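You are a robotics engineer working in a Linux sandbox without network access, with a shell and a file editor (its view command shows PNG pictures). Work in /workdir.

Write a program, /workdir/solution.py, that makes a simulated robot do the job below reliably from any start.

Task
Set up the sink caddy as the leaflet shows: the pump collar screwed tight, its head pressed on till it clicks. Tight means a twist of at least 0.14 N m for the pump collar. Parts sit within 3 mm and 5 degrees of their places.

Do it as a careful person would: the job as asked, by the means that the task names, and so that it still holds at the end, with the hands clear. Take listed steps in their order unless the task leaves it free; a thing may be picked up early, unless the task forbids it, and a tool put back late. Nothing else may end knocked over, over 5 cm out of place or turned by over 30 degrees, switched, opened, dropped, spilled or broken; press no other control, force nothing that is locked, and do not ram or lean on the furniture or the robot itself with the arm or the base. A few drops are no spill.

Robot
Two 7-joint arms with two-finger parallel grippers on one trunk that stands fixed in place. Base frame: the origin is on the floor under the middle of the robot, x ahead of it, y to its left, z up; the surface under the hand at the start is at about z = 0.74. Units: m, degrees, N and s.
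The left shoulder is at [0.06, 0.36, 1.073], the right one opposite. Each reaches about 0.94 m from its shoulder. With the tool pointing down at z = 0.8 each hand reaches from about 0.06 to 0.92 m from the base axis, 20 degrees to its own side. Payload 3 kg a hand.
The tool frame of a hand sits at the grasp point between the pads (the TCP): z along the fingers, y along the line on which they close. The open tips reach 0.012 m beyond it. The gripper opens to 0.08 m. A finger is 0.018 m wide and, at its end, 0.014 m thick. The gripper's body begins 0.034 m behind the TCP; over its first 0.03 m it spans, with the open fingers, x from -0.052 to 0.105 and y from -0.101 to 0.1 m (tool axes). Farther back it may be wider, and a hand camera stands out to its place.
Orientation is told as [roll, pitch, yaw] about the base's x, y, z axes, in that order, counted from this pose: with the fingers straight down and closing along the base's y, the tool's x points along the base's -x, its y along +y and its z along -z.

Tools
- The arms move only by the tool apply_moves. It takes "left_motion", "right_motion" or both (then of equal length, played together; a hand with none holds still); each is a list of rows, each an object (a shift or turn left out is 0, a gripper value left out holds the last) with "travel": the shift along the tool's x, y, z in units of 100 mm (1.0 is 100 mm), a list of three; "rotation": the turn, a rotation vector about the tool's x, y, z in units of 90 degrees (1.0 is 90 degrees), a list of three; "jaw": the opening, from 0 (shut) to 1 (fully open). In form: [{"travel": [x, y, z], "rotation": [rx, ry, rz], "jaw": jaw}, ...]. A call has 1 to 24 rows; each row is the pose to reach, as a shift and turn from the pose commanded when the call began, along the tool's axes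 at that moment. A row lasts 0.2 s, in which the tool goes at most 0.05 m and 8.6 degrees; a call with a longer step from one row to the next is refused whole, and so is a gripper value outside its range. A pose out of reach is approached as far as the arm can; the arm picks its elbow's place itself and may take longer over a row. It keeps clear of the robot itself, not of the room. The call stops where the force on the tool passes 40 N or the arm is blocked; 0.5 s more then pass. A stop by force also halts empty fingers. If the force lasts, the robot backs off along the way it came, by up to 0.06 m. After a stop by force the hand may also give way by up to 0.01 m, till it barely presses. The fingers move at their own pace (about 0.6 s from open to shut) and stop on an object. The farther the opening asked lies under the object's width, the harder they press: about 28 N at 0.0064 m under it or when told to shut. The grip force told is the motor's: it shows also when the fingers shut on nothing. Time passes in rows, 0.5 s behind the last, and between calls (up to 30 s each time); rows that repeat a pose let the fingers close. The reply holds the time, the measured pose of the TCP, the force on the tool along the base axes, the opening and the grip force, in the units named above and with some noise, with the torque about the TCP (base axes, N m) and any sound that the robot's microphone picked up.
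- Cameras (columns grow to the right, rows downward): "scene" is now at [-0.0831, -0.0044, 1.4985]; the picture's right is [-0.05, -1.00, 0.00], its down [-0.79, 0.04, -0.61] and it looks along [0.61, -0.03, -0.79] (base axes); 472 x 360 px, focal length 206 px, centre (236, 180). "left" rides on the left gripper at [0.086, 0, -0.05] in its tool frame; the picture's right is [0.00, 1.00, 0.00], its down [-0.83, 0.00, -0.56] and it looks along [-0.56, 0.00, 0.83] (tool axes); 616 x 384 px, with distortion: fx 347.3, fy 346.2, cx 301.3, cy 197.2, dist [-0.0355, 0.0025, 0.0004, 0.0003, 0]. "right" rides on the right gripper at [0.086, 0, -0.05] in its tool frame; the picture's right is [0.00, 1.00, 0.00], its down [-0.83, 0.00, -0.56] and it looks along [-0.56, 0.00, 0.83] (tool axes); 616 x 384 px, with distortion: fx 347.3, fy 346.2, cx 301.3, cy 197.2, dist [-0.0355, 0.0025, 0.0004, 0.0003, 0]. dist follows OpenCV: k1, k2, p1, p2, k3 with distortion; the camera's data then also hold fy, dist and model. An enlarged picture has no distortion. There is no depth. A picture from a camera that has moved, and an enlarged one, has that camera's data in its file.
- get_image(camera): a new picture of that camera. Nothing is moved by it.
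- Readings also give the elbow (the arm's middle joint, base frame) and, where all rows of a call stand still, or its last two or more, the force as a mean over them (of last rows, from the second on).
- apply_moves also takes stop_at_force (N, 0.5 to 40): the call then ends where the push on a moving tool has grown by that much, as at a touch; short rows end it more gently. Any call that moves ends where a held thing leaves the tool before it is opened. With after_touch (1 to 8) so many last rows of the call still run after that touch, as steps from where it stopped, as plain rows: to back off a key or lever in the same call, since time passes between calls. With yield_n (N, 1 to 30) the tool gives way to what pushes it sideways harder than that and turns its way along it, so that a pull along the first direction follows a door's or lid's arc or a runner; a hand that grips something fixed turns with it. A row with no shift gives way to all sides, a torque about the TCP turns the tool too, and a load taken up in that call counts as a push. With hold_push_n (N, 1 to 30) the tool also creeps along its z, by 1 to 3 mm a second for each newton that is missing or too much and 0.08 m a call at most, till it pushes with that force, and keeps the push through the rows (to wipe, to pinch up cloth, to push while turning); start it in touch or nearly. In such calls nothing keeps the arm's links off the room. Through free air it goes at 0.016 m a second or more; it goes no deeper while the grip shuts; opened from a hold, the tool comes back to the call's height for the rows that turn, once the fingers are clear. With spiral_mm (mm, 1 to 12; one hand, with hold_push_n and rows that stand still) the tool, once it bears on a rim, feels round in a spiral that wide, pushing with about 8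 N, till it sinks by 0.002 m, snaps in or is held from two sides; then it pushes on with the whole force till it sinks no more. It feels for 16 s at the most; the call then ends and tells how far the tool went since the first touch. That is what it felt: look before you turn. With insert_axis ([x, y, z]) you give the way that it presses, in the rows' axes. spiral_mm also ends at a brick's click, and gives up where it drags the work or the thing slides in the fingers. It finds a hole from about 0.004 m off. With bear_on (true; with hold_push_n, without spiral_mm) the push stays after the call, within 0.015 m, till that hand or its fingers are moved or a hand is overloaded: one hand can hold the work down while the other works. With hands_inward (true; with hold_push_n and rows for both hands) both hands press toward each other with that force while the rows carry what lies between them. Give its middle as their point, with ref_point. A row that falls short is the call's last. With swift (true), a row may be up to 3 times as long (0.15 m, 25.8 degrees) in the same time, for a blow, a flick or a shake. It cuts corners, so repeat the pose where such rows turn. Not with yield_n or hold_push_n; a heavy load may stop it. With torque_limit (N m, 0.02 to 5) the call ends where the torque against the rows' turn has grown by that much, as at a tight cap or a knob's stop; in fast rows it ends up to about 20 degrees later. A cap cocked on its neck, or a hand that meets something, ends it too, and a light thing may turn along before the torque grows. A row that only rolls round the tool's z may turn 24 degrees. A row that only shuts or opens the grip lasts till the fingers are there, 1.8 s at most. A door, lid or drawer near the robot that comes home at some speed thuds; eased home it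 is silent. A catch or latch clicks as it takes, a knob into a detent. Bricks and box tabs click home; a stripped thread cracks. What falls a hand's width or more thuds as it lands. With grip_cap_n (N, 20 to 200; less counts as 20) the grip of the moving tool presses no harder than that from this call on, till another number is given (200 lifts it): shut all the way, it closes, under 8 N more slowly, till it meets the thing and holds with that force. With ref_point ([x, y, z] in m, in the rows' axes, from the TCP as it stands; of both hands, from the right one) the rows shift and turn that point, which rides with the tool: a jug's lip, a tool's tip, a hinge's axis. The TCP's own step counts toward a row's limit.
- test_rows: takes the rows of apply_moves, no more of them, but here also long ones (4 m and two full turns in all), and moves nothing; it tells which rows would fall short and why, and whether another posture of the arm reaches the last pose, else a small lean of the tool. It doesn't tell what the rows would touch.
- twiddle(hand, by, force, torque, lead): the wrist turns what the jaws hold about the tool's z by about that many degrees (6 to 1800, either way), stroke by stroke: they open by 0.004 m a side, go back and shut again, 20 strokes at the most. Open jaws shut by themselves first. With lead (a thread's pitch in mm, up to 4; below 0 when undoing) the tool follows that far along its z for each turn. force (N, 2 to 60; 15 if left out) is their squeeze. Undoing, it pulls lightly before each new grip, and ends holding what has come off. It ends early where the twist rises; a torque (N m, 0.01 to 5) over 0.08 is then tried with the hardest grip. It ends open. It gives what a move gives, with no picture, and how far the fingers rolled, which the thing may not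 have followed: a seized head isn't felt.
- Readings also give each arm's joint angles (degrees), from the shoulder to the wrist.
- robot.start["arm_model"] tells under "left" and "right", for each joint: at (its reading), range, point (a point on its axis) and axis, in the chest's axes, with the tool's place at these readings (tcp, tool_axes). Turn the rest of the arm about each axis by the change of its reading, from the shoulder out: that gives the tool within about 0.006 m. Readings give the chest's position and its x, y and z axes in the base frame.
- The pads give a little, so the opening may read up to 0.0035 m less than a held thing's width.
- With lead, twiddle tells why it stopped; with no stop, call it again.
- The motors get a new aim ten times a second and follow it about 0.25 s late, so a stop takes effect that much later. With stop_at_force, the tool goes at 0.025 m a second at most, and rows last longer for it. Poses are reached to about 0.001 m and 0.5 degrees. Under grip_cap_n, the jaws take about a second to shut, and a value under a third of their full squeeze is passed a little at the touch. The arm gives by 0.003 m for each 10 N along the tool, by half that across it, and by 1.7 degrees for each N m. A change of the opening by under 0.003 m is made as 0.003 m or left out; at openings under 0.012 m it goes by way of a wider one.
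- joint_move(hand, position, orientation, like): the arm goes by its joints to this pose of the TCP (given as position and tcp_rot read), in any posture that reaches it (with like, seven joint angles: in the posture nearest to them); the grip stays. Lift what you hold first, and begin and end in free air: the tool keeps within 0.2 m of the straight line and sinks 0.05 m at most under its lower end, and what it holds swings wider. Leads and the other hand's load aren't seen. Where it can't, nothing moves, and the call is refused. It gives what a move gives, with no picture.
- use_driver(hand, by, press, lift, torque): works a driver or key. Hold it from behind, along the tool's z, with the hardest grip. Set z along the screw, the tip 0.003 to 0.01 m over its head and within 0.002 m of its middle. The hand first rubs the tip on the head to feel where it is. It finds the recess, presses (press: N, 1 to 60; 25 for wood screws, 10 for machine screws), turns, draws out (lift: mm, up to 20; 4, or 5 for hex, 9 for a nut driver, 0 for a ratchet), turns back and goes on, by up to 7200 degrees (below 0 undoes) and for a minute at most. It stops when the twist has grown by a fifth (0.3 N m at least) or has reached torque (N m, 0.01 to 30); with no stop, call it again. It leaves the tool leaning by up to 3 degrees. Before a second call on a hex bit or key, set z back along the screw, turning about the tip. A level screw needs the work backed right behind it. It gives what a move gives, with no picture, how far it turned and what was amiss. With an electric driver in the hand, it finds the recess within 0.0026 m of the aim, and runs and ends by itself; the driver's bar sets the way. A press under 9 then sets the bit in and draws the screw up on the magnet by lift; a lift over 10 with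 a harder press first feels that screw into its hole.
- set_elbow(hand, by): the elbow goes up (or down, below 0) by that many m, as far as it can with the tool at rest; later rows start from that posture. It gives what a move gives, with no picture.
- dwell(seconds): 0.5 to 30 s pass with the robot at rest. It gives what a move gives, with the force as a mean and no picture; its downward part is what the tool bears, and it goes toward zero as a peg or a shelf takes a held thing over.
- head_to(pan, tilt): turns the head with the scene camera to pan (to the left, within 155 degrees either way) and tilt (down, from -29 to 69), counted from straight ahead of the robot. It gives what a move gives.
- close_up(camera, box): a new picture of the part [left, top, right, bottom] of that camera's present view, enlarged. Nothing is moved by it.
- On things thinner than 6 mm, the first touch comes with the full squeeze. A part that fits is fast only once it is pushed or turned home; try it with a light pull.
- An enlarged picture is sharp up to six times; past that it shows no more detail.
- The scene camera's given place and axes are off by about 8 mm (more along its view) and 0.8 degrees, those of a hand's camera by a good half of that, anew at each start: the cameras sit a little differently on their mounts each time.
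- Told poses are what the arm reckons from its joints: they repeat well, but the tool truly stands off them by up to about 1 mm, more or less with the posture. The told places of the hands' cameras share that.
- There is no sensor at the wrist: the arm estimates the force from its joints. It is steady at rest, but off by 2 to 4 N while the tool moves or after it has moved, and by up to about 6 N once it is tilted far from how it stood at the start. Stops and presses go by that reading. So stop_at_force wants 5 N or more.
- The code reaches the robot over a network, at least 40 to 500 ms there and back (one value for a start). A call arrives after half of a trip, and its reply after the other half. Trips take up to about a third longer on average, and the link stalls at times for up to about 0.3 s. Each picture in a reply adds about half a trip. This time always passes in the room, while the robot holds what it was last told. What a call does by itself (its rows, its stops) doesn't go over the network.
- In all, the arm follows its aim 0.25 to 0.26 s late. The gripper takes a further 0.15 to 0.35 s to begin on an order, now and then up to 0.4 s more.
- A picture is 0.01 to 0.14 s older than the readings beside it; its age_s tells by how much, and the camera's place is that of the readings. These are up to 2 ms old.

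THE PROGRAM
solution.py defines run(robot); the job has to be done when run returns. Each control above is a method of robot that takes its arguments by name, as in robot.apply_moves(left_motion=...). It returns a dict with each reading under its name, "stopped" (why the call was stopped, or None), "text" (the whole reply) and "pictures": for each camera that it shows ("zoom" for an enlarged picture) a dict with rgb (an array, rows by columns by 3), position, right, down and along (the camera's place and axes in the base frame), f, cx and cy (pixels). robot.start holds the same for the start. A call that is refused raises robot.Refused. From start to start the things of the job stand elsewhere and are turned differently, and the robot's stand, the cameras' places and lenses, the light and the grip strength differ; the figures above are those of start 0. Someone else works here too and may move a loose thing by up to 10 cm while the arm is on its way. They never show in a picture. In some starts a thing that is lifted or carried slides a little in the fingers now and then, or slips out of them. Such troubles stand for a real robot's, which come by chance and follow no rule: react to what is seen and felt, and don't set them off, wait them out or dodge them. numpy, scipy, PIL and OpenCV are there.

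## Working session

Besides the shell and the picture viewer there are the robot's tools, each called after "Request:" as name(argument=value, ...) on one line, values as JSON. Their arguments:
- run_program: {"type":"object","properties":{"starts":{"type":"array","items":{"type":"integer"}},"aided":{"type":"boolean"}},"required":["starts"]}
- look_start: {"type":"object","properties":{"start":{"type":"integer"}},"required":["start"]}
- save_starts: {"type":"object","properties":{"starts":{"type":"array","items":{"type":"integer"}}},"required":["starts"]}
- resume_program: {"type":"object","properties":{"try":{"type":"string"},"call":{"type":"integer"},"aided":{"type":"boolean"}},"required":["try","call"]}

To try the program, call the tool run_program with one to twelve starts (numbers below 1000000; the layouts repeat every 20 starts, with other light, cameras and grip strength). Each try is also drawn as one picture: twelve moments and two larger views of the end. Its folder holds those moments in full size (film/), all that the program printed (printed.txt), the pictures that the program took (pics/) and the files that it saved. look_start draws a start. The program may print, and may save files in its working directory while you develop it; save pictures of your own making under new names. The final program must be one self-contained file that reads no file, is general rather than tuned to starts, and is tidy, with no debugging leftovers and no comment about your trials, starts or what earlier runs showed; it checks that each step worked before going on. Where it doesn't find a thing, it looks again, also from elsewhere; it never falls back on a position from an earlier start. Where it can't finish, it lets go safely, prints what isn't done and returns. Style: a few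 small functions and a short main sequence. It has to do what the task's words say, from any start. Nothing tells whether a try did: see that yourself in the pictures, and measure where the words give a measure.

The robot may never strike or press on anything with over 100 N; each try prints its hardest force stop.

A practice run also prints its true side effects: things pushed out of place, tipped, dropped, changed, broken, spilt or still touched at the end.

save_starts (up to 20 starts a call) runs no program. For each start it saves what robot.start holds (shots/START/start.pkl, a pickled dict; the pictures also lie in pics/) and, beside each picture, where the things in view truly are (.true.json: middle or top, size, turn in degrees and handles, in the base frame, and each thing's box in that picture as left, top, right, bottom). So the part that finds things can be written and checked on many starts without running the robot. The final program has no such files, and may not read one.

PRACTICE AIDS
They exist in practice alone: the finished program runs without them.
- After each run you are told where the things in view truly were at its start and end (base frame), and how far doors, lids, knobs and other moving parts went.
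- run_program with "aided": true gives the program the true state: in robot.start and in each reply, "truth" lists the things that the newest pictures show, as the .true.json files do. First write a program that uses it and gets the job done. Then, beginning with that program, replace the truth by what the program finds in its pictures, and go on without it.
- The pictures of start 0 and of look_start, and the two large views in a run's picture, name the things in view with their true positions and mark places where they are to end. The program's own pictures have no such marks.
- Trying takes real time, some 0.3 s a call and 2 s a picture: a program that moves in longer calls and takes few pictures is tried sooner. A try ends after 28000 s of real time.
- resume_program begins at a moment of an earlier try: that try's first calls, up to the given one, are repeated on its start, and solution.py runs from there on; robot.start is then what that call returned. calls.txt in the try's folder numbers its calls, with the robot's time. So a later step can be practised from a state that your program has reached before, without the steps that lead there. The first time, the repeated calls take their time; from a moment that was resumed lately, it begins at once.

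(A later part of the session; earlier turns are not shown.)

```bash
cd /workdir; cp -r src bak/src11; cat src/c_vision.py
```

```text
# ------------------------------------------------------------------ pictures

LOGARITHMS = np.log(np.arange(256, dtype=np.float32) + 15)
OPPONENTS = np.array([(1, -1, 0), (0, 1, -1), (1 / 3, 1 / 3, 1 / 3)], np.float32)


class Slack:
    """A small unknown shift and turn of a pose, with the size to be expected of it."""

    def __init__(self, spread, base=np.eye(4)):
        self.spread, self.offset, self.base, self.T = np.array(spread, float), np.zeros(6), base, base

    def add(self, step):
        self.offset = self.offset + step
        self.T = pose(self.offset[:3], self.offset[3:]) @ self.base


FIXED = (1e-6,) * 6
LOOSE = (0.02, 0.02, 0.02, 20, 20, 20)
LEVEL = (0.02, 0.02, 0.0005, 0.1, 0.1, 20)
MOUNT = (0.01, 0.01, 0.01, 1, 1, 1)
DRIFT = (0.001, 0.001, 0.001, 0.08, 0.08, 0.08)


class Mount(Slack):
    """How a camera sits on its hand, and what the table looks like in it."""
    table_colour = np.zeros(3, np.float32)


class Picture:
    """A picture from a hand's camera, with the solids (shape, pose) of the robot that may hide something in it.

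    The hand stands off its told pose by a drift that differs with the arm's posture.
    """

    def __init__(self, data, tool, mount, drift, screens=()):
        self.data, self.tool, self.mount, self.drift, self.screens = data, tool, mount, drift, list(screens)
        self.focal = np.float32([data["f"], data.get("fy", data["f"])])
        self.centre = np.float32([data["cx"], data["cy"]]) - 0.5
        self.bend = np.float32(data.get("dist", (0, 0)))
        self.size = np.array(data["rgb"].shape[1::-1])
        self.cover(())

    @property
    def camera(self):
        return self.tool @ self.drift.T @ self.mount.T

    def from_hand(self):
        """The same picture with the tool's frame for a world."""
        return Picture(self.data, np.eye(4), self.mount, Slack(FIXED))

    def pixels(self, points):
        seen = carry(inv(self.camera).astype(np.float32), points.reshape(-1, 3).astype(np.float32))
        return self.project(*seen.T).reshape(points.shape[:-1] + (2,))

    def project(self, x, y, z):
        x, y = x / np.maximum(z, 1e-3), y / np.maximum(z, 1e-3)
        square = np.minimum(x * x + y * y, 4)
        bend = 1 + square * (self.bend[0] + self.bend[1] * square)
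        return np.stack([x * bend * self.focal[0] + self.centre[0], y * bend * self.focal[1] + self.centre[1]], -1)

    def shows(self, points, border=3):
        pixels = self.pixels(points)
        return ((pixels > border) & (pixels < self.size - 1 - border)).all(-1)

    def pixel_size(self, point):
        return max(carry(inv(self.camera), point)[0, 2], 0.03) / self.focal[0]

    def blurred(self, sigma):
        return cv2.GaussianBlur(cv2.LUT(self.data["rgb"], LOGARITHMS), (0, 0), max(sigma, 0.7))

    def colours(self, sigma):
        """The picture's colours as in COLOURS."""
        return cv2.transform(self.blurred(sigma), OPPONENTS) - self.mount.table_colour

    def edges(self, sigma):
        """The doubled directions of the edges, spread by sigma."""
        dx, dy = [cv2.Sobel(self.colours(0.7) * np.float32([2.5, 2, 1]), -1, k, 1 - k, scale=1 / 8) for k in (1, 0)]
        xx, yy, xy = [(a * b).sum(2) for a, b in ((dx, dx), (dy, dy), (dx, dy))]
        edges = np.dstack([yy - xx, -2 * xy]) * (self.mask / (xx + yy + 0.05 ** 2))[..., None]
        return cv2.GaussianBlur(edges, (0, 0), sigma) * self.mask[..., None] * np.float32(min(np.hypot(1, sigma / 2), 2.3))

    def cover(self, solids):
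        """Leave these solids and the robot out of the features from now on."""
        self.mask, self.layers = np.pad(np.ones(self.size[::-1] - 4, np.uint8), 2), {}
        for shape, T in self.screens + list(solids):
            for hull in shape.hulls():
                points = carry(T, hull)
                pixels = self.pixels(points[carry(inv(self.camera), points)[:, 2] > 0.01])
                if len(pixels) > 3:
                    cv2.fillConvexPoly(self.mask, cv2.convexHull(pixels.round().astype(np.int32)), 0)

    def features(self, kind, step, pixels):
        """The "edges" or "colours" at these pixels, blurred by step pixels, with the mask as a last channel."""
        if (kind, step) not in self.layers:
            layer = np.dstack([self.edges(step) if kind == "edges" else self.colours(step / 2), self.mask])
            self.layers[kind, step] = np.ascontiguousarray(layer[::step, ::step])
        return sample(self.layers[kind, step], pixels / np.float32(step))

    def hidden(self, points, others=()):
        return ~self.shows(points) | hidden(points, self.camera[:3, 3], self.screens + list(others))


def hidden(points, eye, solids):
    out = np.zeros(len(points), bool)
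    for shape, T in solids:
        if shape.in_line(carry(inv(T), points), carry(inv(T), eye)[0]):
            out |= shape.blocks(carry(inv(T), points), carry(inv(T), eye)[0], -0.0008)
    return out


def sample(layer, pixels):
    values = in_batches(30000, lambda rows: cv2.remap(layer, rows, None, cv2.INTER_LINEAR, borderMode=cv2.BORDER_REPLICATE),
                        pixels.reshape(-1, pixels.shape[-2], 2))
    return values.reshape(pixels.shape[:-1] + (-1,))


# ------------------------------------------------------------------ fitting a model's outline to the edges in pictures

def match_edges(picture, shape, T, reach, others):
    """For the outline's points: their places, the directions across, the offsets to the best edge and its strength."""
    eye = picture.camera[:3, 3]
    points, tangents = shape.outline(carry(inv(T), eye)[0])
    points, tangents = carry(T, points), tangents @ T[:3, :3].T
    seen = ~picture.hidden(points, others)
    if seen.sum() < 8:
        return np.zeros((0, 3)), np.zeros((0, 3)), np.zeros(0), np.zeros(0)
    points, tangents = points[seen], tangents[seen]
    pixel = picture.pixel_size(points.mean(0))
    step, across = max(reach / 8, 0.6 * pixel, 0.00012), unit(np.cross(tangents, points - eye))
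    offsets = np.arange(-int(reach / step) - 3, int(reach / step) + 4) * step
    strips = points[:, None, None] + offsets[:, None] * across[:, None, None] \
        + np.array([-2.5, 0, 2.5])[:, None, None] * step * tangents[:, None, None]
    strips = sample(picture.blurred(0.7 * step / pixel), picture.pixels(strips))
    slopes = strips[:, :, 2:] - strips[:, :, :-2]
    slopes = np.concatenate([slopes, 2 * (slopes - slopes.mean(-1, keepdims=True))], -1)
    sharp = np.maximum(norm(slopes.mean(1), axis=-1) - 0.7 * norm(slopes.std(1), axis=-1), 0)
    left, middle, right, offsets = sharp[:, :-2], sharp[:, 1:-1], sharp[:, 2:], offsets[2:-2]
    strength = middle ** 2 / (middle ** 2 + 0.09 ** 2) * ((middle >= left) & (middle >= right))
    best = np.arange(len(points)), (strength * np.exp(-0.7 * (offsets / offsets[-1]) ** 2)).argmax(1)
    fraction = 0.5 * (right - left)[best] / np.maximum((2 * middle - left - right)[best], 1e-6)
    return points, across, offsets[best[1]] + np.clip(fraction, -0.5, 0.5) * step, strength[best]


class Guess:
    """A model at a pose, the pictures that show it, and how far it may shift and turn about its middle or the given axes."""

    def __init__(self, shape, T, pictures, give=FIXED, axes=None):
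        self.shape, self.T, self.pictures, self.slack, self.axes, self.score = shape, T, pictures, Slack(give), axes, 0.0

    @property
    def pivot(self):
        return pose(carry(self.T, self.shape.middle)[0]) if self.axes is None else self.axes

    def equations(self, slacks, reach, others):
        """For each point of the outline: how the slacks move it, how far off its edge lies and how strong that is."""
        out = [np.zeros((0, 6 * len(slacks) + 2))]
        for picture in self.pictures:
            points, across, offsets, strengths = match_edges(picture, self.shape, self.T, reach, others)
            own, of_camera = levers(self.pivot, points, across), levers(picture.tool, points, -across)
            out.append(np.column_stack([own if slack is self.slack else of_camera * (slack in (picture.mount, picture.drift))
                                        for slack in slacks] + [offsets, strengths]))
        return np.vstack(out)


def adjust(guesses, others=(), reach=0.005, free=None):
    """Move the guesses till their outlines lie on the edges; each one's score tells how much of its outline does.

    The slacks in free (if not given, the drifts of the pictures) are fitted too.
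    """
    free = [picture.drift for guess in guesses for picture in guess.pictures] if free is None else free
    slacks, finest = [guess.slack for guess in guesses] + list(dict.fromkeys(free)), 0.0007
    spread = np.concatenate([slack.spread for slack in slacks])
    for reach in np.r_[reach, np.geomspace(reach, finest, 2 + int(2 * np.log2(reach / finest)))]:
        parts = [guess.equations(slacks, reach, list(others) + [(g.shape, g.T) for g in guesses if g is not guess]) for guess in guesses]
        rows, (offsets, strengths) = np.vstack(parts)[:, :-2], np.vstack(parts)[:, -2:].T
        step, pull = np.zeros(len(spread)), np.concatenate([slack.offset for slack in slacks]) / spread ** 2
        for scale in reach * np.array([0.7, 0.5, 0.35, 0.3]):
            weighted = rows.T * strengths / (1 + ((offsets - rows @ step) / scale) ** 2) ** 2 / (25 * scale ** 2)
            step = np.linalg.solve(weighted @ rows + np.diag(spread ** -2), weighted @ offsets - pull)
        for slack, shift in zip(slacks, step.reshape(-1, 6)):
            slack.add(shift)
        for guess, shift, part in zip(guesses, step.reshape(-1, 6), parts):
            guess.T = guess.pivot @ pose(shift[:3], shift[3:]) @ inv(guess.pivot) @ guess.T
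            guess.score = (part[:, -1] * np.exp(-((part[:, -2] - part[:, :-2] @ step) / 0.0008) ** 2)).sum() / (len(part) + 10)
    return guesses


def fit(shape, T, pictures, others=(), reach=0.005, give=LOOSE, free=None):
    """The pose and the score of a single guess, once it is adjusted."""
    guess, = adjust([Guess(shape, T, pictures, give)], others, reach, free)
    return guess.T, guess.score


def levers(axes, points, directions):
    """How far points move along the directions for each shift along and turn about the axes."""
    directions = directions @ axes[:3, :3]
    return np.c_[directions, np.radians(np.cross(carry(inv(axes), points), directions))]


# ------------------------------------------------------------------ searching for a model in pictures

def agreement(colours, wanted):
    """From 0 to 1, how well colours agree with the wanted ones, which come with their tolerances."""
    wanted = np.float32(wanted)
    misfit = sum(((colours[..., k] - wanted[..., k]) / wanted[..., k + 3]) ** 2 for k in range(3))
    return 1 / (1 + (misfit / 4) ** 2)


def likeness(shape, poses, pictures, blur, count=96):
    """How well the model's outline and colours agree with the pictures, for each of the poses."""
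    total, seen = np.zeros(len(poses)), np.zeros(len(poses))
    middles = (poses @ np.r_[shape.middle, 1])[:, :3]
    for picture in pictures:
        pixel = picture.pixel_size(np.median(middles, 0))
        shown = np.flatnonzero(picture.shows(middles, -shape.radius / pixel / 2))
        if not len(shown):
            continue
        T = (inv(picture.camera) @ poses[shown]).astype(np.float32)[:, :3]
        views = (np.einsum("nij,ni->nj", T[..., :3], T @ np.float32([*shape.middle, 1])) @ VIEWS.T).argmin(1)
        sampled = shape.templates(views)[views, :count].transpose(0, 2, 1)
        (x, y, z), (tx, ty, tz), skin = [(T[..., :3] @ sampled[:, k:k + 3] + T[..., 3:] * (k != 3)).transpose(1, 0, 2) for k in (0, 3, 6)]
        step = 2 ** round(np.log2(max(blur / pixel, 1)))
        edges = picture.features("edges", step, picture.project(x, y, z))
        colours = picture.features("colours", step, picture.project(*skin[..., ::2]))
        u, v = tx * z - x * tz, ty * z - y * tz
        along = (edges[..., 0] * (u * u - v * v) + edges[..., 1] * 2 * u * v) / (u * u + v * v + 1e-9)
        tint = agreement(colours, sampled[:, 9:, ::2].transpose(0, 2, 1)) - 0.5
        total[shown] += along.mean(1) + 0.6 * (colours[..., 3] * tint).mean(1)
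        seen[shown] += edges[..., 2].mean(1)
    return total / (seen + 0.5)


def search(shape, seeds, pictures, settle, doubt, blur, tilt):
    """The best few distinct poses that grow from the seeds; settle sets poses down on what lies under them."""
    first = in_batches(5000, lambda some: likeness(shape, some, pictures, blur, 16), seeds)
    poses = seeds[np.argsort(-first)[:len(seeds) // 8]]
    poses = poses[np.argsort(doubt(poses) - likeness(shape, poses, pictures, blur, 48))[:600]]
    poses = poses[distinct(shape, poses, 60)]
    for size in blur * np.geomspace(1, 0.25, 7):
        shifts = RANDOM.normal(size=(len(poses), 24, 6)) * RANDOM.uniform(0.2, 1.5, (len(poses), 24, 1)) * size
        shifts[:, 0] = 0
        middles = carry(poses, shape.middle[None])
        turns = np.degrees(shifts[..., 3:] / shape.radius) * (1.5 * tilt, 1.5 * tilt, 1.5)
        tries = settle((pose(middles + shifts[..., :3], turns) @ pose(-middles) @ poses[:, None]).reshape(-1, 4, 4))
        scores = (likeness(shape, tries, pictures, size, 64) - doubt(tries)).reshape(len(poses), -1)
        order = np.argsort(-scores.max(1))[:max(6, int(0.65 * len(poses)))]
        poses = tries.reshape(len(poses), -1, 4, 4)[order, scores.argmax(1)[order]]
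    return poses[distinct(shape, poses, 3)]


def search_near(shape, T, pictures, doubt, pivot, bounds, count):
    """The best two distinct poses that T takes if it is shifted along and turned about the pivot's axes within the bounds."""
    def poses_of(shifts):
        return pivot @ pose(shifts[:, :3], shifts[:, 3:]) @ inv(pivot) @ T

    def merits(shifts, blur, samples):
        return in_batches(4000, lambda some: likeness(shape, some, pictures, blur, samples) - doubt(some), poses_of(shifts))

    blur, shifts = min(shape.radius / 14, 0.004), RANDOM.uniform(*bounds, (count, 6))
    shifts = shifts[np.argsort(-merits(shifts, blur, 48))[:40]]
    for size in blur * np.geomspace(1, 0.2, 6):
        steps = RANDOM.normal(size=(len(shifts), 30, 6)) * size * np.repeat([1, np.degrees(1) / shape.radius], 3)
        tries = np.clip(shifts[:, None] + steps * (np.arange(30) > 0)[:, None], *bounds)
        scores = merits(tries.reshape(-1, 6), size, 96).reshape(len(shifts), -1)
        order = np.argsort(-scores.max(1))[:max(8, int(0.7 * len(shifts)))]
        shifts = tries[order, scores.argmax(1)[order]]
    return poses_of(shifts)[distinct(shape, poses_of(shifts), 2)]


def distinct(shape, poses, count):
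    """Numbers of the first poses that differ from all before them."""
    marks, left, out = carry(poses, shape.middle + np.r_[np.eye(3), -np.eye(3)] * (shape.high - shape.low) / 2), np.arange(len(poses)), []
    while len(left) and len(out) < count:
        out.append(left[0])
        left = left[norm(marks[left] - marks[left[0]], axis=-1).max(1) > 0.3 * shape.radius]
    return out
```

```bash
cd /workdir; cat src/d_arms.py
```

```text
# ------------------------------------------------------------------ the arms

DOWN = turned(Y, 180)
SLIP = "left the tool"
Load = namedtuple("Load", "name T width")     # what a hand holds, its pose in the tool's frame, its width there


def hand_points(widths, step=0.008):
    """Points all over the hand, for each of these openings."""
    finger, fine, coarse = FINGER.surface(step * 0.6), PALM.surface(step), PALM.surface(step * 1.4)
    palm = np.r_[fine[fine[:, 2] > -0.07], coarse[coarse[:, 2] <= -0.07]]
    spread = np.r_[0 * palm, 0 * finger + Y / 2, 0 * finger - Y / 2]
    return np.float32(np.r_[palm, finger, finger * (1, -1, 1)] + np.multiply.outer(widths, spread))


def hand_room(distance, tools, widths):
    """The least of the distances of the hand's points, for each tool pose and opening."""
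    return in_batches(100, lambda some, theirs: distance(carry(np.float32(some), hand_points(theirs))).min(1), tools, widths)


class Arm:
    """Kinematics, bulk and plain moves of one arm."""

    def __init__(self, link, side):
        model, chest = link.now["arm_model"][side], np.array(link.now["chest position"])
        self.link, self.side, self.zero = link, side, np.array(model["at"])
        self.low, self.high = np.array(model["range"]).T + [[6], [-6]]
        self.high[5] = 130
        self.pivots, self.axes = np.array(model["point"]) + chest, unit(np.array(model["axis"]))
        self.tool = frame(model["tcp"] + chest, model["tool_axes"][2], model["tool_axes"][1])
        self.balls, self.trail = self.bulk(), []
        camera = link.now["pictures"][side]
        self.mount = Mount(MOUNT, inv(self.pose) @ frame(camera["position"], camera["along"], camera["down"]))
        self.aim = self.pose    # the commanded pose, from which rows count
        self.load, self.parked, self.claims = None, self.joints, []

    def bulk(self):
        """Balls that cover the links: the link's number, the middle and the radius."""
        (shoulder, _, upper, elbow, wrist, _, flange), axes = self.pivots, self.axes
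        back = axes[4] * np.sign(axes[4] @ (elbow - wrist))
        balls = [(2, shoulder + s * (upper - shoulder), 0.072) for s in (0.35, 0.6, 0.85)]
        balls += [(2, elbow + s * axes[3], 0.066) for s in (-0.05, 0, 0.05)]
        balls += [(4, wrist + s * back, 0.064) for s in (0.36, 0.3, 0.24, 0.18, 0.12)]
        balls += [(4, wrist + s * back + side * axes[5], 0.056) for s in (0, 0.07) for side in (-0.07, 0, 0.07)]
        balls += [(5, flange - s * self.tool[:3, 2], 0.057) for s in (0.06, 0.1, 0.14)]
        return [np.array(column) for column in zip(*balls)]

    joints = property(lambda self: np.array(self.link.now[self.side + "_joint angles"]))
    width = property(lambda self: self.link.now[self.side + "_gripper_width"])
    held = property(lambda self: self.pose @ self.load.T)
    is_empty = property(lambda self: self.width < 0.001 or self.link.now[self.side + "_finger_force"] < 1)

    @property
    def pose(self):
        T = pose(self.link.now[self.side + "_position"])
        T[:3, :3] = Rotation.from_euler("xyz", self.link.now[self.side + "_tcp_rot"], degrees=True).as_matrix()
        return T @ DOWN

    @contextmanager
    def supposed_at(self, joints):
        """Let plans be made as if the arm had this posture."""
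        key, real = self.side + "_joint angles", self.joints
        self.link.now[key] = joints
        try:
            yield
        finally:
            self.link.now[key] = real

    @contextmanager
    def bound_for(self, tool):
        """Have the other arm leave room for this one to go on to the tool pose."""
        self.claims = list(self.solve(tool, self.joints)[0])
        try:
            yield
        finally:
            self.claims = []

    def links(self, joints):
        steps = pose(self.pivots, (np.atleast_2d(joints) - self.zero)[..., None] * self.axes) @ pose(-self.pivots)
        for k in range(1, 7):
            steps[:, k] = steps[:, k - 1] @ steps[:, k]
        return steps

    def tool_at(self, joints):
        return self.links(joints)[:, 6] @ self.tool

    def balls_at(self, joints):
        link, middles, radii = self.balls
        return carry(self.links(joints)[:, link], middles[:, None])[:, :, 0], radii

    def solve(self, goals, joints, rounds=30):
        """Postures near the given ones that bring the tool to the goals, and whether they do."""
        joints = np.array(np.broadcast_to(joints, goals.shape[:-2] + (7,)), float).reshape(-1, 7)
        for _ in range(rounds):
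            links = self.links(joints)
            tool = links[:, 6] @ self.tool
            axes = (links[..., :3, :3] @ self.axes[..., None])[..., 0]
            levers = tool[:, None, :3, 3] - carry(links, self.pivots[:, None])[:, :, 0]
            J = np.concatenate([np.cross(axes, levers), 0.3 * axes], 2)
            error = np.c_[goals[..., :3, 3] - tool[:, :3, 3], 0.3 * np.radians(turn_of(goals @ inv(tool)))]
            if np.abs(error).max() < 1e-4:
                break
            step = np.degrees(J @ np.linalg.solve(J.swapaxes(1, 2) @ J + 2e-4 * np.eye(6), error[..., None]))[..., 0]
            joints = np.clip(joints + step / np.maximum(1, np.abs(step).max(1, keepdims=True) / 25), self.low, self.high)
        return joints, norm(error, axis=1) < 1e-3

    def move(self, goal, speed=0.15, **options):
        """Go straight to the goal; tells why the arm was stopped, or None."""
        for _ in range(12):
            distance, angle = gap(self.aim, goal)
            count = int(max(distance / speed / 0.2, angle / 7)) + 1
            steps = between(np.eye(4), inv(self.aim) @ goal, np.arange(1, count + 1) / count)[:24]
            self.aim = self.aim @ steps[-1]
            stopped = self.rows([dict(travel=list(10 * T[:3, 3]), rotation=list(turn_of(T) / 90)) for T in steps], **options)
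            if SLIP not in stopped if stopped else count <= 24:
                break
        return stopped

    def rows(self, rows, **options):
        return self.call("apply_moves", **{self.side + "_motion": rows}, **options)

    def call(self, name, **arguments):
        """Make a call that moves this arm; tells why it was stopped, or None."""
        stopped = self.link.call(name, **arguments)["stopped"]
        if stopped or sum(gap(self.aim, self.pose) / np.array((0.002, 2))) > 1:
            self.aim = self.pose
        for arm in self.link.arms:
            arm.check_load(stopped)
        return stopped

    def check_load(self, stopped):
        """Make sure that the hand still holds its part; the grip's readings take a moment to settle."""
        if self.load and (self.is_empty or SLIP in str(stopped)):
            self.link.call("dwell", seconds=1)
            if self.is_empty:
                raise Trouble(f"the {self.load.name} slipped out of the fingers")

    def unload(self):
        """Count the hand as empty from now on; tells what it held."""
        load, self.link.traces[self.load.name] = self.load, middle_of(self.load.name, self.held)
        self.load = None
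        return load

    def grip(self, width):
        self.rows([dict(jaw=float(np.clip(width / 0.08, 0, 1)))])

    def swing(self, joints, goal=None):
        """Go by the joints to this posture, in stretches short enough for the robot; tells whether it got there."""
        start = self.joints
        tools = self.tool_at(np.linspace(start, joints, 9))
        chord = np.linspace(tools[0, :3, 3], tools[-1, :3, 3], 9)
        if norm(tools[:, :3, 3] - chord, axis=1).max() > 0.08 or tools[:, 2, 3].min() < chord[:, 2].min() - 0.03:
            return self.swing((start + joints) / 2) and self.swing(joints, goal)
        goal = tools[-1] if goal is None else goal
        with warnings.catch_warnings():
            warnings.simplefilter("ignore")     # at a pitch of 90 degrees any of the equal sets of angles will do
            angles = Rotation.from_matrix((goal @ DOWN)[:3, :3]).as_euler("xyz", degrees=True)
        before, self.aim = self.aim, goal
        try:
            stopped = self.call("joint_move", hand=self.side, position=list(goal[:3, 3]), orientation=list(angles), like=list(joints))
        except Refusal:
            self.aim = before
            return False
        self.trail.append(start)
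        if stopped and SLIP not in stopped:
            raise Trouble(f"the {self.side} arm was {stopped}")
        return not stopped


class Link:
    """The robot with its arms, its newest readings and what it has heard of late."""

    def __init__(self, robot):
        self.robot, self.now, self.heard = robot, dict(robot.start), ""
        self.traces = {}        # where each part was last known to be
        self.arms = [Arm(self, side) for side in ("left", "right")]

    def call(self, name, **arguments):
        try:
            reply = getattr(self.robot, name)(**arguments)
        except self.robot.Refused as why:
            raise Refusal(f"{name} was refused: {why}")
        self.now.update(reply)
        self.heard += f" {reply.get('heard', '')}"
        return reply


# ------------------------------------------------------------------ the room and paths through it

class World:
    """What stands where."""
    FAR = 0.06

    def __init__(self, robot):
        self.link = Link(robot)
        self.arms = self.link.arms
        self.poses, self.placed, self.fastened = {"mast": np.eye(4)}, [], set()
        self.unsure = set(SOUGHT)               # the things that have to be looked for
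        self.missed = Counter()                 # how often each has been looked for in vain
        self.wall, self.front = 0.54, 0.25      # y of the side wall, x of the table's near edge

    def solids(self, *but):
        return [(SHAPES[name], T) for name, T in self.poses.items() if name in SOUGHT and name not in but]

    def other(self, arm):
        return self.arms[arm is self.arms[0]]

    @contextmanager
    def minding(self, poses):
        """Count these things as standing in the room for a while."""
        self.poses.update(poses)
        try:
            yield
        finally:
            for name in poses:
                self.poses.pop(name, None)

    def note(self, name, T):
        """Note a thing's pose, and take along what has been put in or on it."""
        for part in self.placed:
            if PARTS[part].host == name:
                self.note(part, T @ inv(self.poses[name]) @ self.poses[part])
        self.poses[name] = T

    def astray(self, name):
        """Note that a part has to be put in again, and tell the trouble."""
        self.placed.remove(name)
        self.fastened.discard(name)
        self.unsure.add(name)
        return Trouble(f"the {name} does not sit right")

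    def distance(self, points, skip=(), far=FAR, floor=True):
        """How far points are from the table, the side wall and the things that stand about; at most far."""
        flat = points.reshape(-1, 3)
        x, y, z = np.ascontiguousarray(flat.T, np.float32)
        out = np.minimum(np.minimum(z - np.float32(TABLE_Z * floor), np.float32(self.wall) - y), np.float32(far))
        for name, T in self.poses.items():
            if name not in skip:
                shape = SHAPES[name]
                middle, half = carry(T, shape.middle)[0], np.abs(T[:3, :3]) @ (shape.high - shape.low) / 2 + far
                low, high = np.float32([middle - half, middle + half])
                near = np.flatnonzero((z < high[2]) & (x > low[0]) & (x < high[0]) & (y > low[1]) & (y < high[1]))
                if len(near):
                    out[near] = np.minimum(out[near], shape.distance(carry(inv(T), flat[near])))
        return out.reshape(points.shape[:-1])

    def room_for_arm(self, arm, joints):
        """Clearance of the arm's links from the room, and of the links and the hand from the other arm."""
        middles, radii = arm.balls_at(joints)
        room, other = (self.distance(middles, far=0.12) - radii).min(1), self.other(arm)
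        mine, my_radii = with_hand(arm, joints)
        taken = np.array([other.joints, *other.claims])
        theirs, their_radii = other.balls_at(taken) if "hand" in self.poses else with_hand(other, taken)
        apart = norm(mine[:, :, None, None] - theirs, axis=-1) - my_radii[:, None, None] - their_radii
        return np.minimum(room, apart.min((1, 2, 3)))

    def room_for(self, arm, joints):
        """Clearance of the whole arm with what it holds, even if that slides down a little."""
        tools = arm.tool_at(joints)
        points = carry(tools, hand_points(arm.width, 0.016))
        if arm.load:
            load = carry(tools @ arm.load.T, SHAPES[arm.load.name].surface(0.008))
            points = np.concatenate([points, load, load - 0.02 * Z], 1)
        room, other = np.minimum(self.room_for_arm(arm, joints), self.distance(points).min(1)), self.other(arm)
        if other.load:
            room = np.minimum(room, SHAPES[other.load.name].distance(carry(inv(other.held), points)).min(1))
        return room

    def free_way(self, arm, a, b, margin=0.02):
        """Whether the arm can swing from a to b; close to its ends the way may be as tight as they are."""
        count = int(np.abs(b - a).max() / 2.5) + 3
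        room = self.room_for(arm, np.linspace(a, b, count))
        from_a = np.linspace(0, np.abs(b - a).max(), count) * 0.0004
        return (room >= np.minimum(margin, np.minimum(room[0] + from_a, room[-1] + from_a[::-1]) - 0.002)).all()

    def waypoints(self, arm, goal):
        """The arm's posture, the goal, and free postures on, over and around the straight way between them."""
        ends = np.array([arm.joints, goal])
        line = np.linspace(*ends, 7)
        tools = arm.tool_at(line)
        tools[:, :3, 3] = np.linspace(tools[0, :3, 3], tools[-1, :3, 3], 7)
        shifts = [(x, 0, z) for x in (0, -0.07, -0.14, 0.07) for z in (0, 0.03, 0.06, 0.1, 0.15, 0.22)]
        over = arm.solve(every(pose(shifts), tools), np.tile(line, (len(shifts), 1)))[0]
        around = np.tile(line, (9, 1)) + RANDOM.normal(size=(63, 7)) * np.linspace(5, 35, 63)[:, None]
        nodes = np.clip(np.vstack([over, around, *arm.trail[-20:]]), arm.low, arm.high)
        return np.r_[ends, nodes[self.room_for(arm, nodes) > 0.025]]

    def detour(self, arm, goal):
        """Postures by which the arm can swing to the goal posture, low over the table if it carries something; or None."""
        nodes = self.waypoints(arm, goal)
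        tools = arm.tool_at(nodes)
        places = middle_of(arm.load.name, tools @ arm.load.T) if arm.load else tools[:, :3, 3]
        lengths = norm(places[:, None] - places, axis=-1) + norm(nodes[:, None] - nodes, axis=-1) / 600
        risk = 1 + ((places[:, 2] - TABLE_Z) / 0.11) ** 4 + (np.maximum(self.front + 0.12 - places[:, 0], 0) / 0.04) ** 3
        lengths = (0.01 + lengths ** 2) * (np.maximum(risk[:, None], risk) if arm.load else 1)
        lengths[0, 1], tested = 0, set()
        while len(tested) < 400:
            before, path = dijkstra(lengths, indices=0, return_predecessors=True)[1], [1]
            while path[0] > 0:
                path.insert(0, before[path[0]])
            if path[0] < 0:
                break
            step = next((step for step in zip(path, path[1:]) if step not in tested), None)
            if step is None:
                return list(nodes[path[1:]])
            tested.add(step)
            lengths[step] *= self.free_way(arm, *nodes[list(step)])
        return None

    def route(self, arm, goal, hasty):
        """A way to the goal posture, if hasty with as few stops as can be; or None."""
        if hasty and self.free_way(arm, arm.joints, goal):
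            return [goal]
        stops, k = self.detour(arm, goal), 0
        while hasty and stops and k < len(stops) - 1:
            if self.free_way(arm, stops[k - 1] if k else arm.joints, stops[k + 1]):
                del stops[k]
            else:
                k += 1
        return stops

    def postures(self, arm, goals):
        """For each goal the best posture that reaches it clear of the room, and its cost (inf if there is none)."""
        goals = goals.reshape(-1, 4, 4)
        inward = 1 if arm.side == "left" else 0
        seeds = np.array([arm.joints] + [(a, 10, b, 110, c, 60, d) for a, b, c in ((0, 0, 0), (30, -20, 50), (-20, 30, -50))
                                         for d in (-130, 30)])
        goals = np.repeat(goals, len(seeds), 0)
        joints, reached = arm.solve(goals, np.tile(seeds, (len(goals) // len(seeds), 1)))
        room = np.full(len(goals), -1.0)
        if reached.any():
            room[reached] = in_batches(1000, lambda some: self.room_for_arm(arm, some), joints[reached])
        slack = np.minimum(joints - arm.low, arm.high - joints)
        cost = (np.maximum(0, 20 - slack) ** 2).sum(1) / 400 + np.maximum(0, 45 - joints[:, 3]) / 20 \
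            + np.maximum(0, 0.045 - room) * 40 + np.abs(joints[:, [0, 2, 4]]).sum(1) / 300 + norm(joints - arm.joints, axis=1) / 600
        cost = np.where(room > 0.012, cost, np.inf).reshape(-1, len(seeds))
        return joints.reshape(-1, len(seeds), 7)[np.arange(len(cost)), cost.argmin(1)], cost.min(1)

    def go(self, arm, goals, costs=0.0, margin=0.03):
        """Swing to the cheapest of the goals to which there is a way, and tell which that is."""
        goals = goals.reshape(-1, 4, 4)
        joints, cost = self.postures(arm, goals)
        cost = np.where(self.room_for(arm, joints) > margin, cost + costs, np.inf)
        for k in np.argsort(cost)[:min(12, np.isfinite(cost).sum())]:
            if self.follow(arm, joints[k], goals[k]):
                return k
        raise NoWay(f"no way for the {arm.side} arm")

    def follow(self, arm, joints, goal):
        """Swing to the posture, which puts the tool at the goal; tells whether a way was found."""
        if np.abs(joints - arm.joints).max() < 15 and sum(gap(arm.pose, goal) / np.array((0.003, 1))) < 1:
            return True
        for attempt in range(4):
            route = self.route(arm, joints, hasty=not attempt)
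            if route is None:
                break
            if all(arm.swing(q) for q in route[:-1]) and arm.swing(joints, goal):
                return True
        return False


def with_hand(arm, joints):
    """The arm's balls and a few more that cover its palm, its camera and its fingers."""
    middles, radii = arm.balls_at(joints)
    hand = [(0, y, z, 0.042) for y in np.linspace(-0.08, 0.08, 5) for z in (-0.06, -0.105)] + [(0.085, 0, -0.065, 0.033), (-0.035, 0, -0.06, 0.03)]
    hand = np.array(hand + [(0, side * (arm.width / 2 + 0.012), -0.012, 0.03) for side in (-1, 1)])
    return np.concatenate([middles, carry(arm.tool_at(joints), hand[:, :3])], 1), np.r_[radii, hand[:, 3]]
```

```bash
cd /workdir; cat src/e_finding.py src/z_main.py
```

```text
# ------------------------------------------------------------------ finding things

NEARBY = (-0.02, -0.02, -0.012, -8, -8, -8), (0.02, 0.02, 0.024, 8, 8, 8)     # how far a part may be off a guess
ANY_SLANT = (-0.02, -0.02, -0.02, -65, -65, -45), (0.02, 0.02, 0.02, 65, 65, 45)    # and how far if it is propped up


def grid_points(xs, ys, zs):
    return np.stack(np.meshgrid(np.arange(*xs), np.arange(*ys), zs, indexing="ij"), -1).astype(np.float32)


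def colour_share(colour, points, pictures):
    """For each point, in how large a share of the pictures that show it it has this colour."""
    total, seen = 0, 0
    for picture in pictures:
        colours = picture.features("colours", 2, picture.pixels(points))
        total, seen = total + colours[..., 3] * agreement(colours, COLOURS[colour]), seen + colours[..., 3]
    return total / (seen + 0.5)


def note_table_colour(picture):
    """Learn from a picture from above what the table looks like in this camera."""
    points = grid_points((0.42, 0.8, 0.01), (-0.6, 0.5, 0.01), [TABLE_Z]).reshape(-1, 3)
    colours = sample(picture.colours(1), picture.pixels(points[~picture.hidden(points)])[None])[0] + picture.mount.table_colour
    colours = colours[np.abs(colours[:, :2] - (0.19, 0.36)).max(1) < 0.12]
    picture.mount.table_colour = np.median(colours[colours[:, 2] > np.median(colours[:, 2]) - 0.1], 0) - np.float32(0.04 * Z)


def table_edge(pictures, outward, span, along, by_colour):
    """Where, within the span, the table ends in this direction at a straight edge."""
    offsets, slopes, steps = np.arange(*span, 0.002), np.linspace(-0.09, 0.09, 19), np.arange(*along, 0.01)
    way, places = X + Y - np.abs(outward), offsets[:, None, None] + slopes[:, None] * (steps - steps.mean())
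    points, total = places[..., None] * np.abs(outward) + steps[:, None] * way + TABLE_Z * Z, 0
    for picture in pictures:
        pixels = picture.pixels(points)
        edges, (u, v) = picture.features("edges", 2, pixels), np.moveaxis(unit(picture.pixels(points + 0.001 * way) - pixels), -1, 0)
        total = total + edges[..., 0] * (u * u - v * v) + edges[..., 1] * 2 * u * v
    if by_colour:
        inside, outside = [colour_share("table", points + step * outward, pictures) for step in (-0.02, 0.02)]
        total = total * (inside - outside + 0.1)
    return places[np.unravel_index(total.sum(-1).argmax(), places.shape[:2])]


def settler(world, name):
    """A function that sets poses of this thing down on the table, on the board, or on the caddy and into its pockets."""
    points = SHAPES[name].surface(SHAPES[name].radius / 5)
    slabs = [(slab, inv(world.poses[slab]).astype(np.float32)) for slab in ("board", "caddy") if slab in world.poses and name in PARTS]

    def settle(poses):
        placed = carry(poses.astype(np.float32), points)
        heights = placed[..., 2] - TABLE_Z
        for slab, into in slabs:
            local, half = carry(into, placed), SHAPES[slab].pieces[0]["half"]
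            over = (np.abs(local[..., 0]) < half[0]) & (np.abs(local[..., 1]) < half[1])
            sunk = slab == "caddy" and SHAPES[slab].distance(local[over] * (X + Y) + 0.024 * Z) > -0.002
            heights[over] -= 2 * half[2] - 0.02 * sunk
        poses[:, 2, 3] -= heights.min(1)
        return poses
    return settle


def seeds_for(world, name, pictures, count=30000):
    """Resting poses of the thing, strewn where the pictures have its colour."""
    shape, (colour, rests) = SHAPES[name], SOUGHT[name]
    step, rests = max(0.005, shape.radius / 15), rests + RAIL_LEANS * (name == "rail")
    spots = grid_points((world.front, 1.1, step), (-0.8, world.wall, step), TABLE_Z + np.array([0.018, 0.03, 0.045, 0.065, 0.09]))
    spots = spots[remoteness(world, name, spots[:, :, 0]) < 0.25]
    weights = colour_share(colour, spots, pictures) * (world.distance(spots, UNSEEN + (name,), 0.004) > 0.003)
    weights = (weights.max(1) + 0.02).astype(float) ** 5 * np.exp(-20 * remoteness(world, name, spots[:, 0]))
    weights *= 1 + 30 * nearness(world, name, spots[:, 0])
    spots = spots[RANDOM.choice(len(spots), count, p=weights / weights.sum()), 0] + RANDOM.uniform(-0.5, 0.5, (count, 3)) * step
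    skin = shape.skin()
    marks = RANDOM.choice(skin[np.isclose(skin[:, 3:9], COLOURS[colour]).all(1), :3], count)
    yaws = RANDOM.uniform(*(FACING if name == "leaflet" else (0, 360)), count)
    return pose(spots, np.outer(yaws, Z)) @ pose(turn=rests)[RANDOM.integers(len(rests), size=count)] @ pose(-marks)


def from_trace(world, name, points):
    """How far points lie from where the thing was last known to be."""
    return norm(points[..., :2] - world.link.traces.get(name, 9 * X)[:2], axis=-1)


def nearness(world, name, points):
    return np.exp(-(from_trace(world, name, points) / 0.12) ** 2)


def remoteness(world, name, points):
    """How far points lie outside the ground where the thing is expected, which grows each time it is missed.

    That is the arms' working area (for the leaflet, behind it) and as far as the thing may have rolled.
    """
    usual = norm(points[..., :2] - ((0.85, 0) if name == "leaflet" else (0.55, 0.1)), axis=-1) - 0.38
    return np.maximum(np.minimum(usual, from_trace(world, name, points) - 0.2) - 0.12 * (world.missed[name] % 4), 0)


def askew(name, poses, rests):
    """By what angle the thing at these poses is tipped from the nearest of these ways to rest."""
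    ups = every(pose(turn=rests), PARTS[name].turns if name in PARTS else PLAIN)[:, 2, :3]
    return np.degrees(np.arccos((poses[:, 2, :3] @ ups.T).max(1).clip(-1, 1)))


def neck_support(T, pictures, others):
    """How much the edges in the pictures speak for, or against, the neck of a bottle at T."""
    found = [match_edges(picture, SHAPES["bottle"], T, 0.003, others) for picture in pictures]
    points, _, offsets, strengths = map(np.concatenate, zip(*found))
    return (strengths * np.exp(-(offsets / 0.0012) ** 2) - 0.35)[carry(inv(T), points)[:, 2] > 0.088].sum()


def refine(world, name, T, pictures):
    """Fit a thing that is at rest; a part that nearly stands upright is tried as standing."""
    shape, others = SHAPES[name], world.solids(name)
    if name in FURNITURE:
        return fit(shape, T, pictures, others, 0.008, LEVEL, free=())
    T, score = fit(shape, T, pictures, others, 0.004, (0.004, 0.004, 0.002, 6, 6, 6))
    if name == "bottle" and lean(T) > 20:
        T = max(T, T @ END_FOR_END[name], key=lambda twin: neck_support(twin, pictures, others) + 5 * (twin is T))
    if lean(T) < 8:
        level = frame(carry(T, shape.middle)[0], Z, T[:3, 1]) @ pose(-shape.middle)
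        level = level if name == "rail" else settler(world, name)(level[None])[0]
        if gap(T, level)[0] < 0.005:
            level, level_score = fit(shape, level, pictures, others, 0.002, LEVEL)
            if level_score > score - 0.04:
                return level, level_score
    return T, score


def is_same(name, A, B):
    """Whether the thing takes up the same space at both poses."""
    return np.abs(SHAPES[name].distance(carry(inv(B) @ A, SHAPES[name].skin()[:300, :3]))).max() < 0.002 + 0.03 * SHAPES[name].radius


def intrusion(world, name, poses):
    """A measure of how deep the thing at these poses would be sunk into others."""
    return 200 * np.maximum(-world.distance(carry(poses, SHAPES[name].skin()[:30, :3]), UNSEEN + (name,), 0.001) - 0.002, 0).mean(1)


def find_propped(world, name, T, pictures):
    """The likeliest pose, near T but at any slant, of a part that may lean on something, and its score."""
    poses = search_near(SHAPES[name], T, pictures, lambda some: intrusion(world, name, some), pose(middle_of(name, T)), ANY_SLANT, 40000)
    return max((refine(world, name, T, pictures) for T in poses), key=lambda found: found[1])


def find(world, name, pictures, guesses=()):
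    """The likeliest pose of the thing, at or near the guesses or at rest anywhere, and how well its outline fits the pictures."""
    shape, settle, large = SHAPES[name], settler(world, name), name in FURNITURE
    for picture in pictures:
        picture.cover(world.solids(name))

    def doubt(poses):
        middles = middle_of(name, poses)
        overhang, near = np.maximum(world.front - middles[:, 0], 0), nearness(world, name, middles)
        tipped = lean(poses) * (name in ("cup", "grid", "head")) * (1 - near) / 1500
        propped = np.clip(askew(name, poses, SOUGHT[name][1]) - 8, 0, 20) * (name != "rail") / 170
        return intrusion(world, name, poses) + 200 * overhang + tipped + propped + 1.5 * remoteness(world, name, middles) - 0.08 * near

    found = search(shape, in_batches(1000, settle, seeds_for(world, name, pictures)), pictures, settle, doubt,
                   blur=np.clip(shape.radius / 15, 0.004, 0.01), tilt=not large)
    hints = [*guesses, *found, *every(found, END_FOR_END[name])] if name == "rail" else guesses
    near = [search_near(shape, T, pictures, doubt, pose(middle_of(name, T)), NEARBY, 6000)[0] for T in hints if not large]
    poses, scores = map(np.array, zip(*[refine(world, name, T, pictures) for T in [*found, *guesses, *near]]))
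    doubts = np.where([has_host(world, name) and is_home(world, name, T, 2.5) for T in poses], -0.1, doubt(poses))
    best = (0.7 * scores + likeness(shape, poses, pictures, 0.003 if large else 0.001) - doubts).argmax()
    for picture in pictures:
        picture.cover(())
    return poses[best], scores[best]


# ------------------------------------------------------------------ the job

def unfinished(world):
    return [name for name in PARTS if name not in world.placed or name in FASTENINGS and name not in world.fastened]


def get_bearings(world):
    """Learn where things are; while a hand is full, only how the part sits in it and where the caddy stands."""
    for arm in world.arms:
        if arm.load:
            weigh_up(world, arm, look(world, arm, held_points(arm)))
            make_sure(world, "caddy")
            return park(world, *world.arms)
    park(world, *world.arms)
    with world.minding(dict.fromkeys(UNSEEN, np.eye(4))):
        take_stock(world)
    park(world, *world.arms)
    for name in ("caddy", unfinished(world)[0]):
        if name in world.unsure:
            raise Trouble(f"the {name} was not found")


def advance(world, name, direct):
    """Make the next move toward having this part in its place, and fast; if not direct, by way of a new hold."""
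    if name in world.placed:
        FASTENINGS[name](world)
        world.fastened.add(name)
    elif name in world.poses and is_home(world, name, world.poses[name], 3) and inspect(world, name, leeway_of(name), False):
        world.placed.append(name)       # it has slid or fallen into its place
    else:
        job = plan(world, name, direct)
        world.unsure.add(job.name)
        if job.kind != "shove" and not job.arm.load:
            take(world, job)
        MOVES[job.kind](world, job)
        world.unsure.discard(job.name)
    park(world, *sorted(world.arms, key=lambda arm: -arm.pose[2, 3]))


def review(world):
    """Look the finished caddy over; the parts that stand loose in it have to be put in again if they have shifted."""
    for name in ("scourer", "brush", "rail"):
        if not any(inspect(world, name, 1.4, True) for _ in range(2)):
            raise world.astray(name)
    park(world, *world.arms)


def back_off(world):
    """Open a hand that has lost its part, and take the hands, with what they hold, clear of everything."""
    for arm in world.arms:
        with suppress(*MISHAPS):
            if arm.load and arm.is_empty:
                world.poses[arm.load.name] = arm.held
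                arm.grip(arm.unload().width + SPARE)
    for arm in world.arms:
        for _ in range(5):
            with suppress(*MISHAPS):
                if world.room_for(arm, arm.joints)[0] < 0.02:
                    arm.move(pose(0.02 * (Z if arm.load else -arm.aim[:3, 2])) @ arm.aim, 0.06, stop_at_force=20)


def give_up(world):
    """Put down what a hand holds, on a free spot or else right below, and take the hands away."""
    for arm in world.arms:
        with suppress(*MISHAPS):
            if arm.load:
                set_down(world, plan(world, arm.load.name, away_from=[world.poses["caddy"][:3, 3]]))
        with suppress(*MISHAPS):
            if arm.load:
                lower(arm, straight_down(world, arm))
                let_go(world, arm)
    back_off(world)
    with suppress(*MISHAPS):
        park(world, *world.arms)
    print("not done:", ", ".join(unfinished(world)))


def run(robot):
    world, setbacks, in_a_row, informed = World(robot), Counter(), 0, False
    for _ in range(80):
        if not unfinished(world) or max(setbacks.values(), default=0) > 7:
            break
        name = unfinished(world)[0]
        try:
            if not informed:
                get_bearings(world)
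            advance(world, name, direct=in_a_row % 3 < 2)
            if not unfinished(world):
                review(world)
            in_a_row, informed = 0, not world.unsure
        except MISHAPS as trouble:
            print(trouble)
            setbacks[name], in_a_row, informed = setbacks[name] + 1, in_a_row + 1, False
            back_off(world)
    if unfinished(world):
        give_up(world)
```

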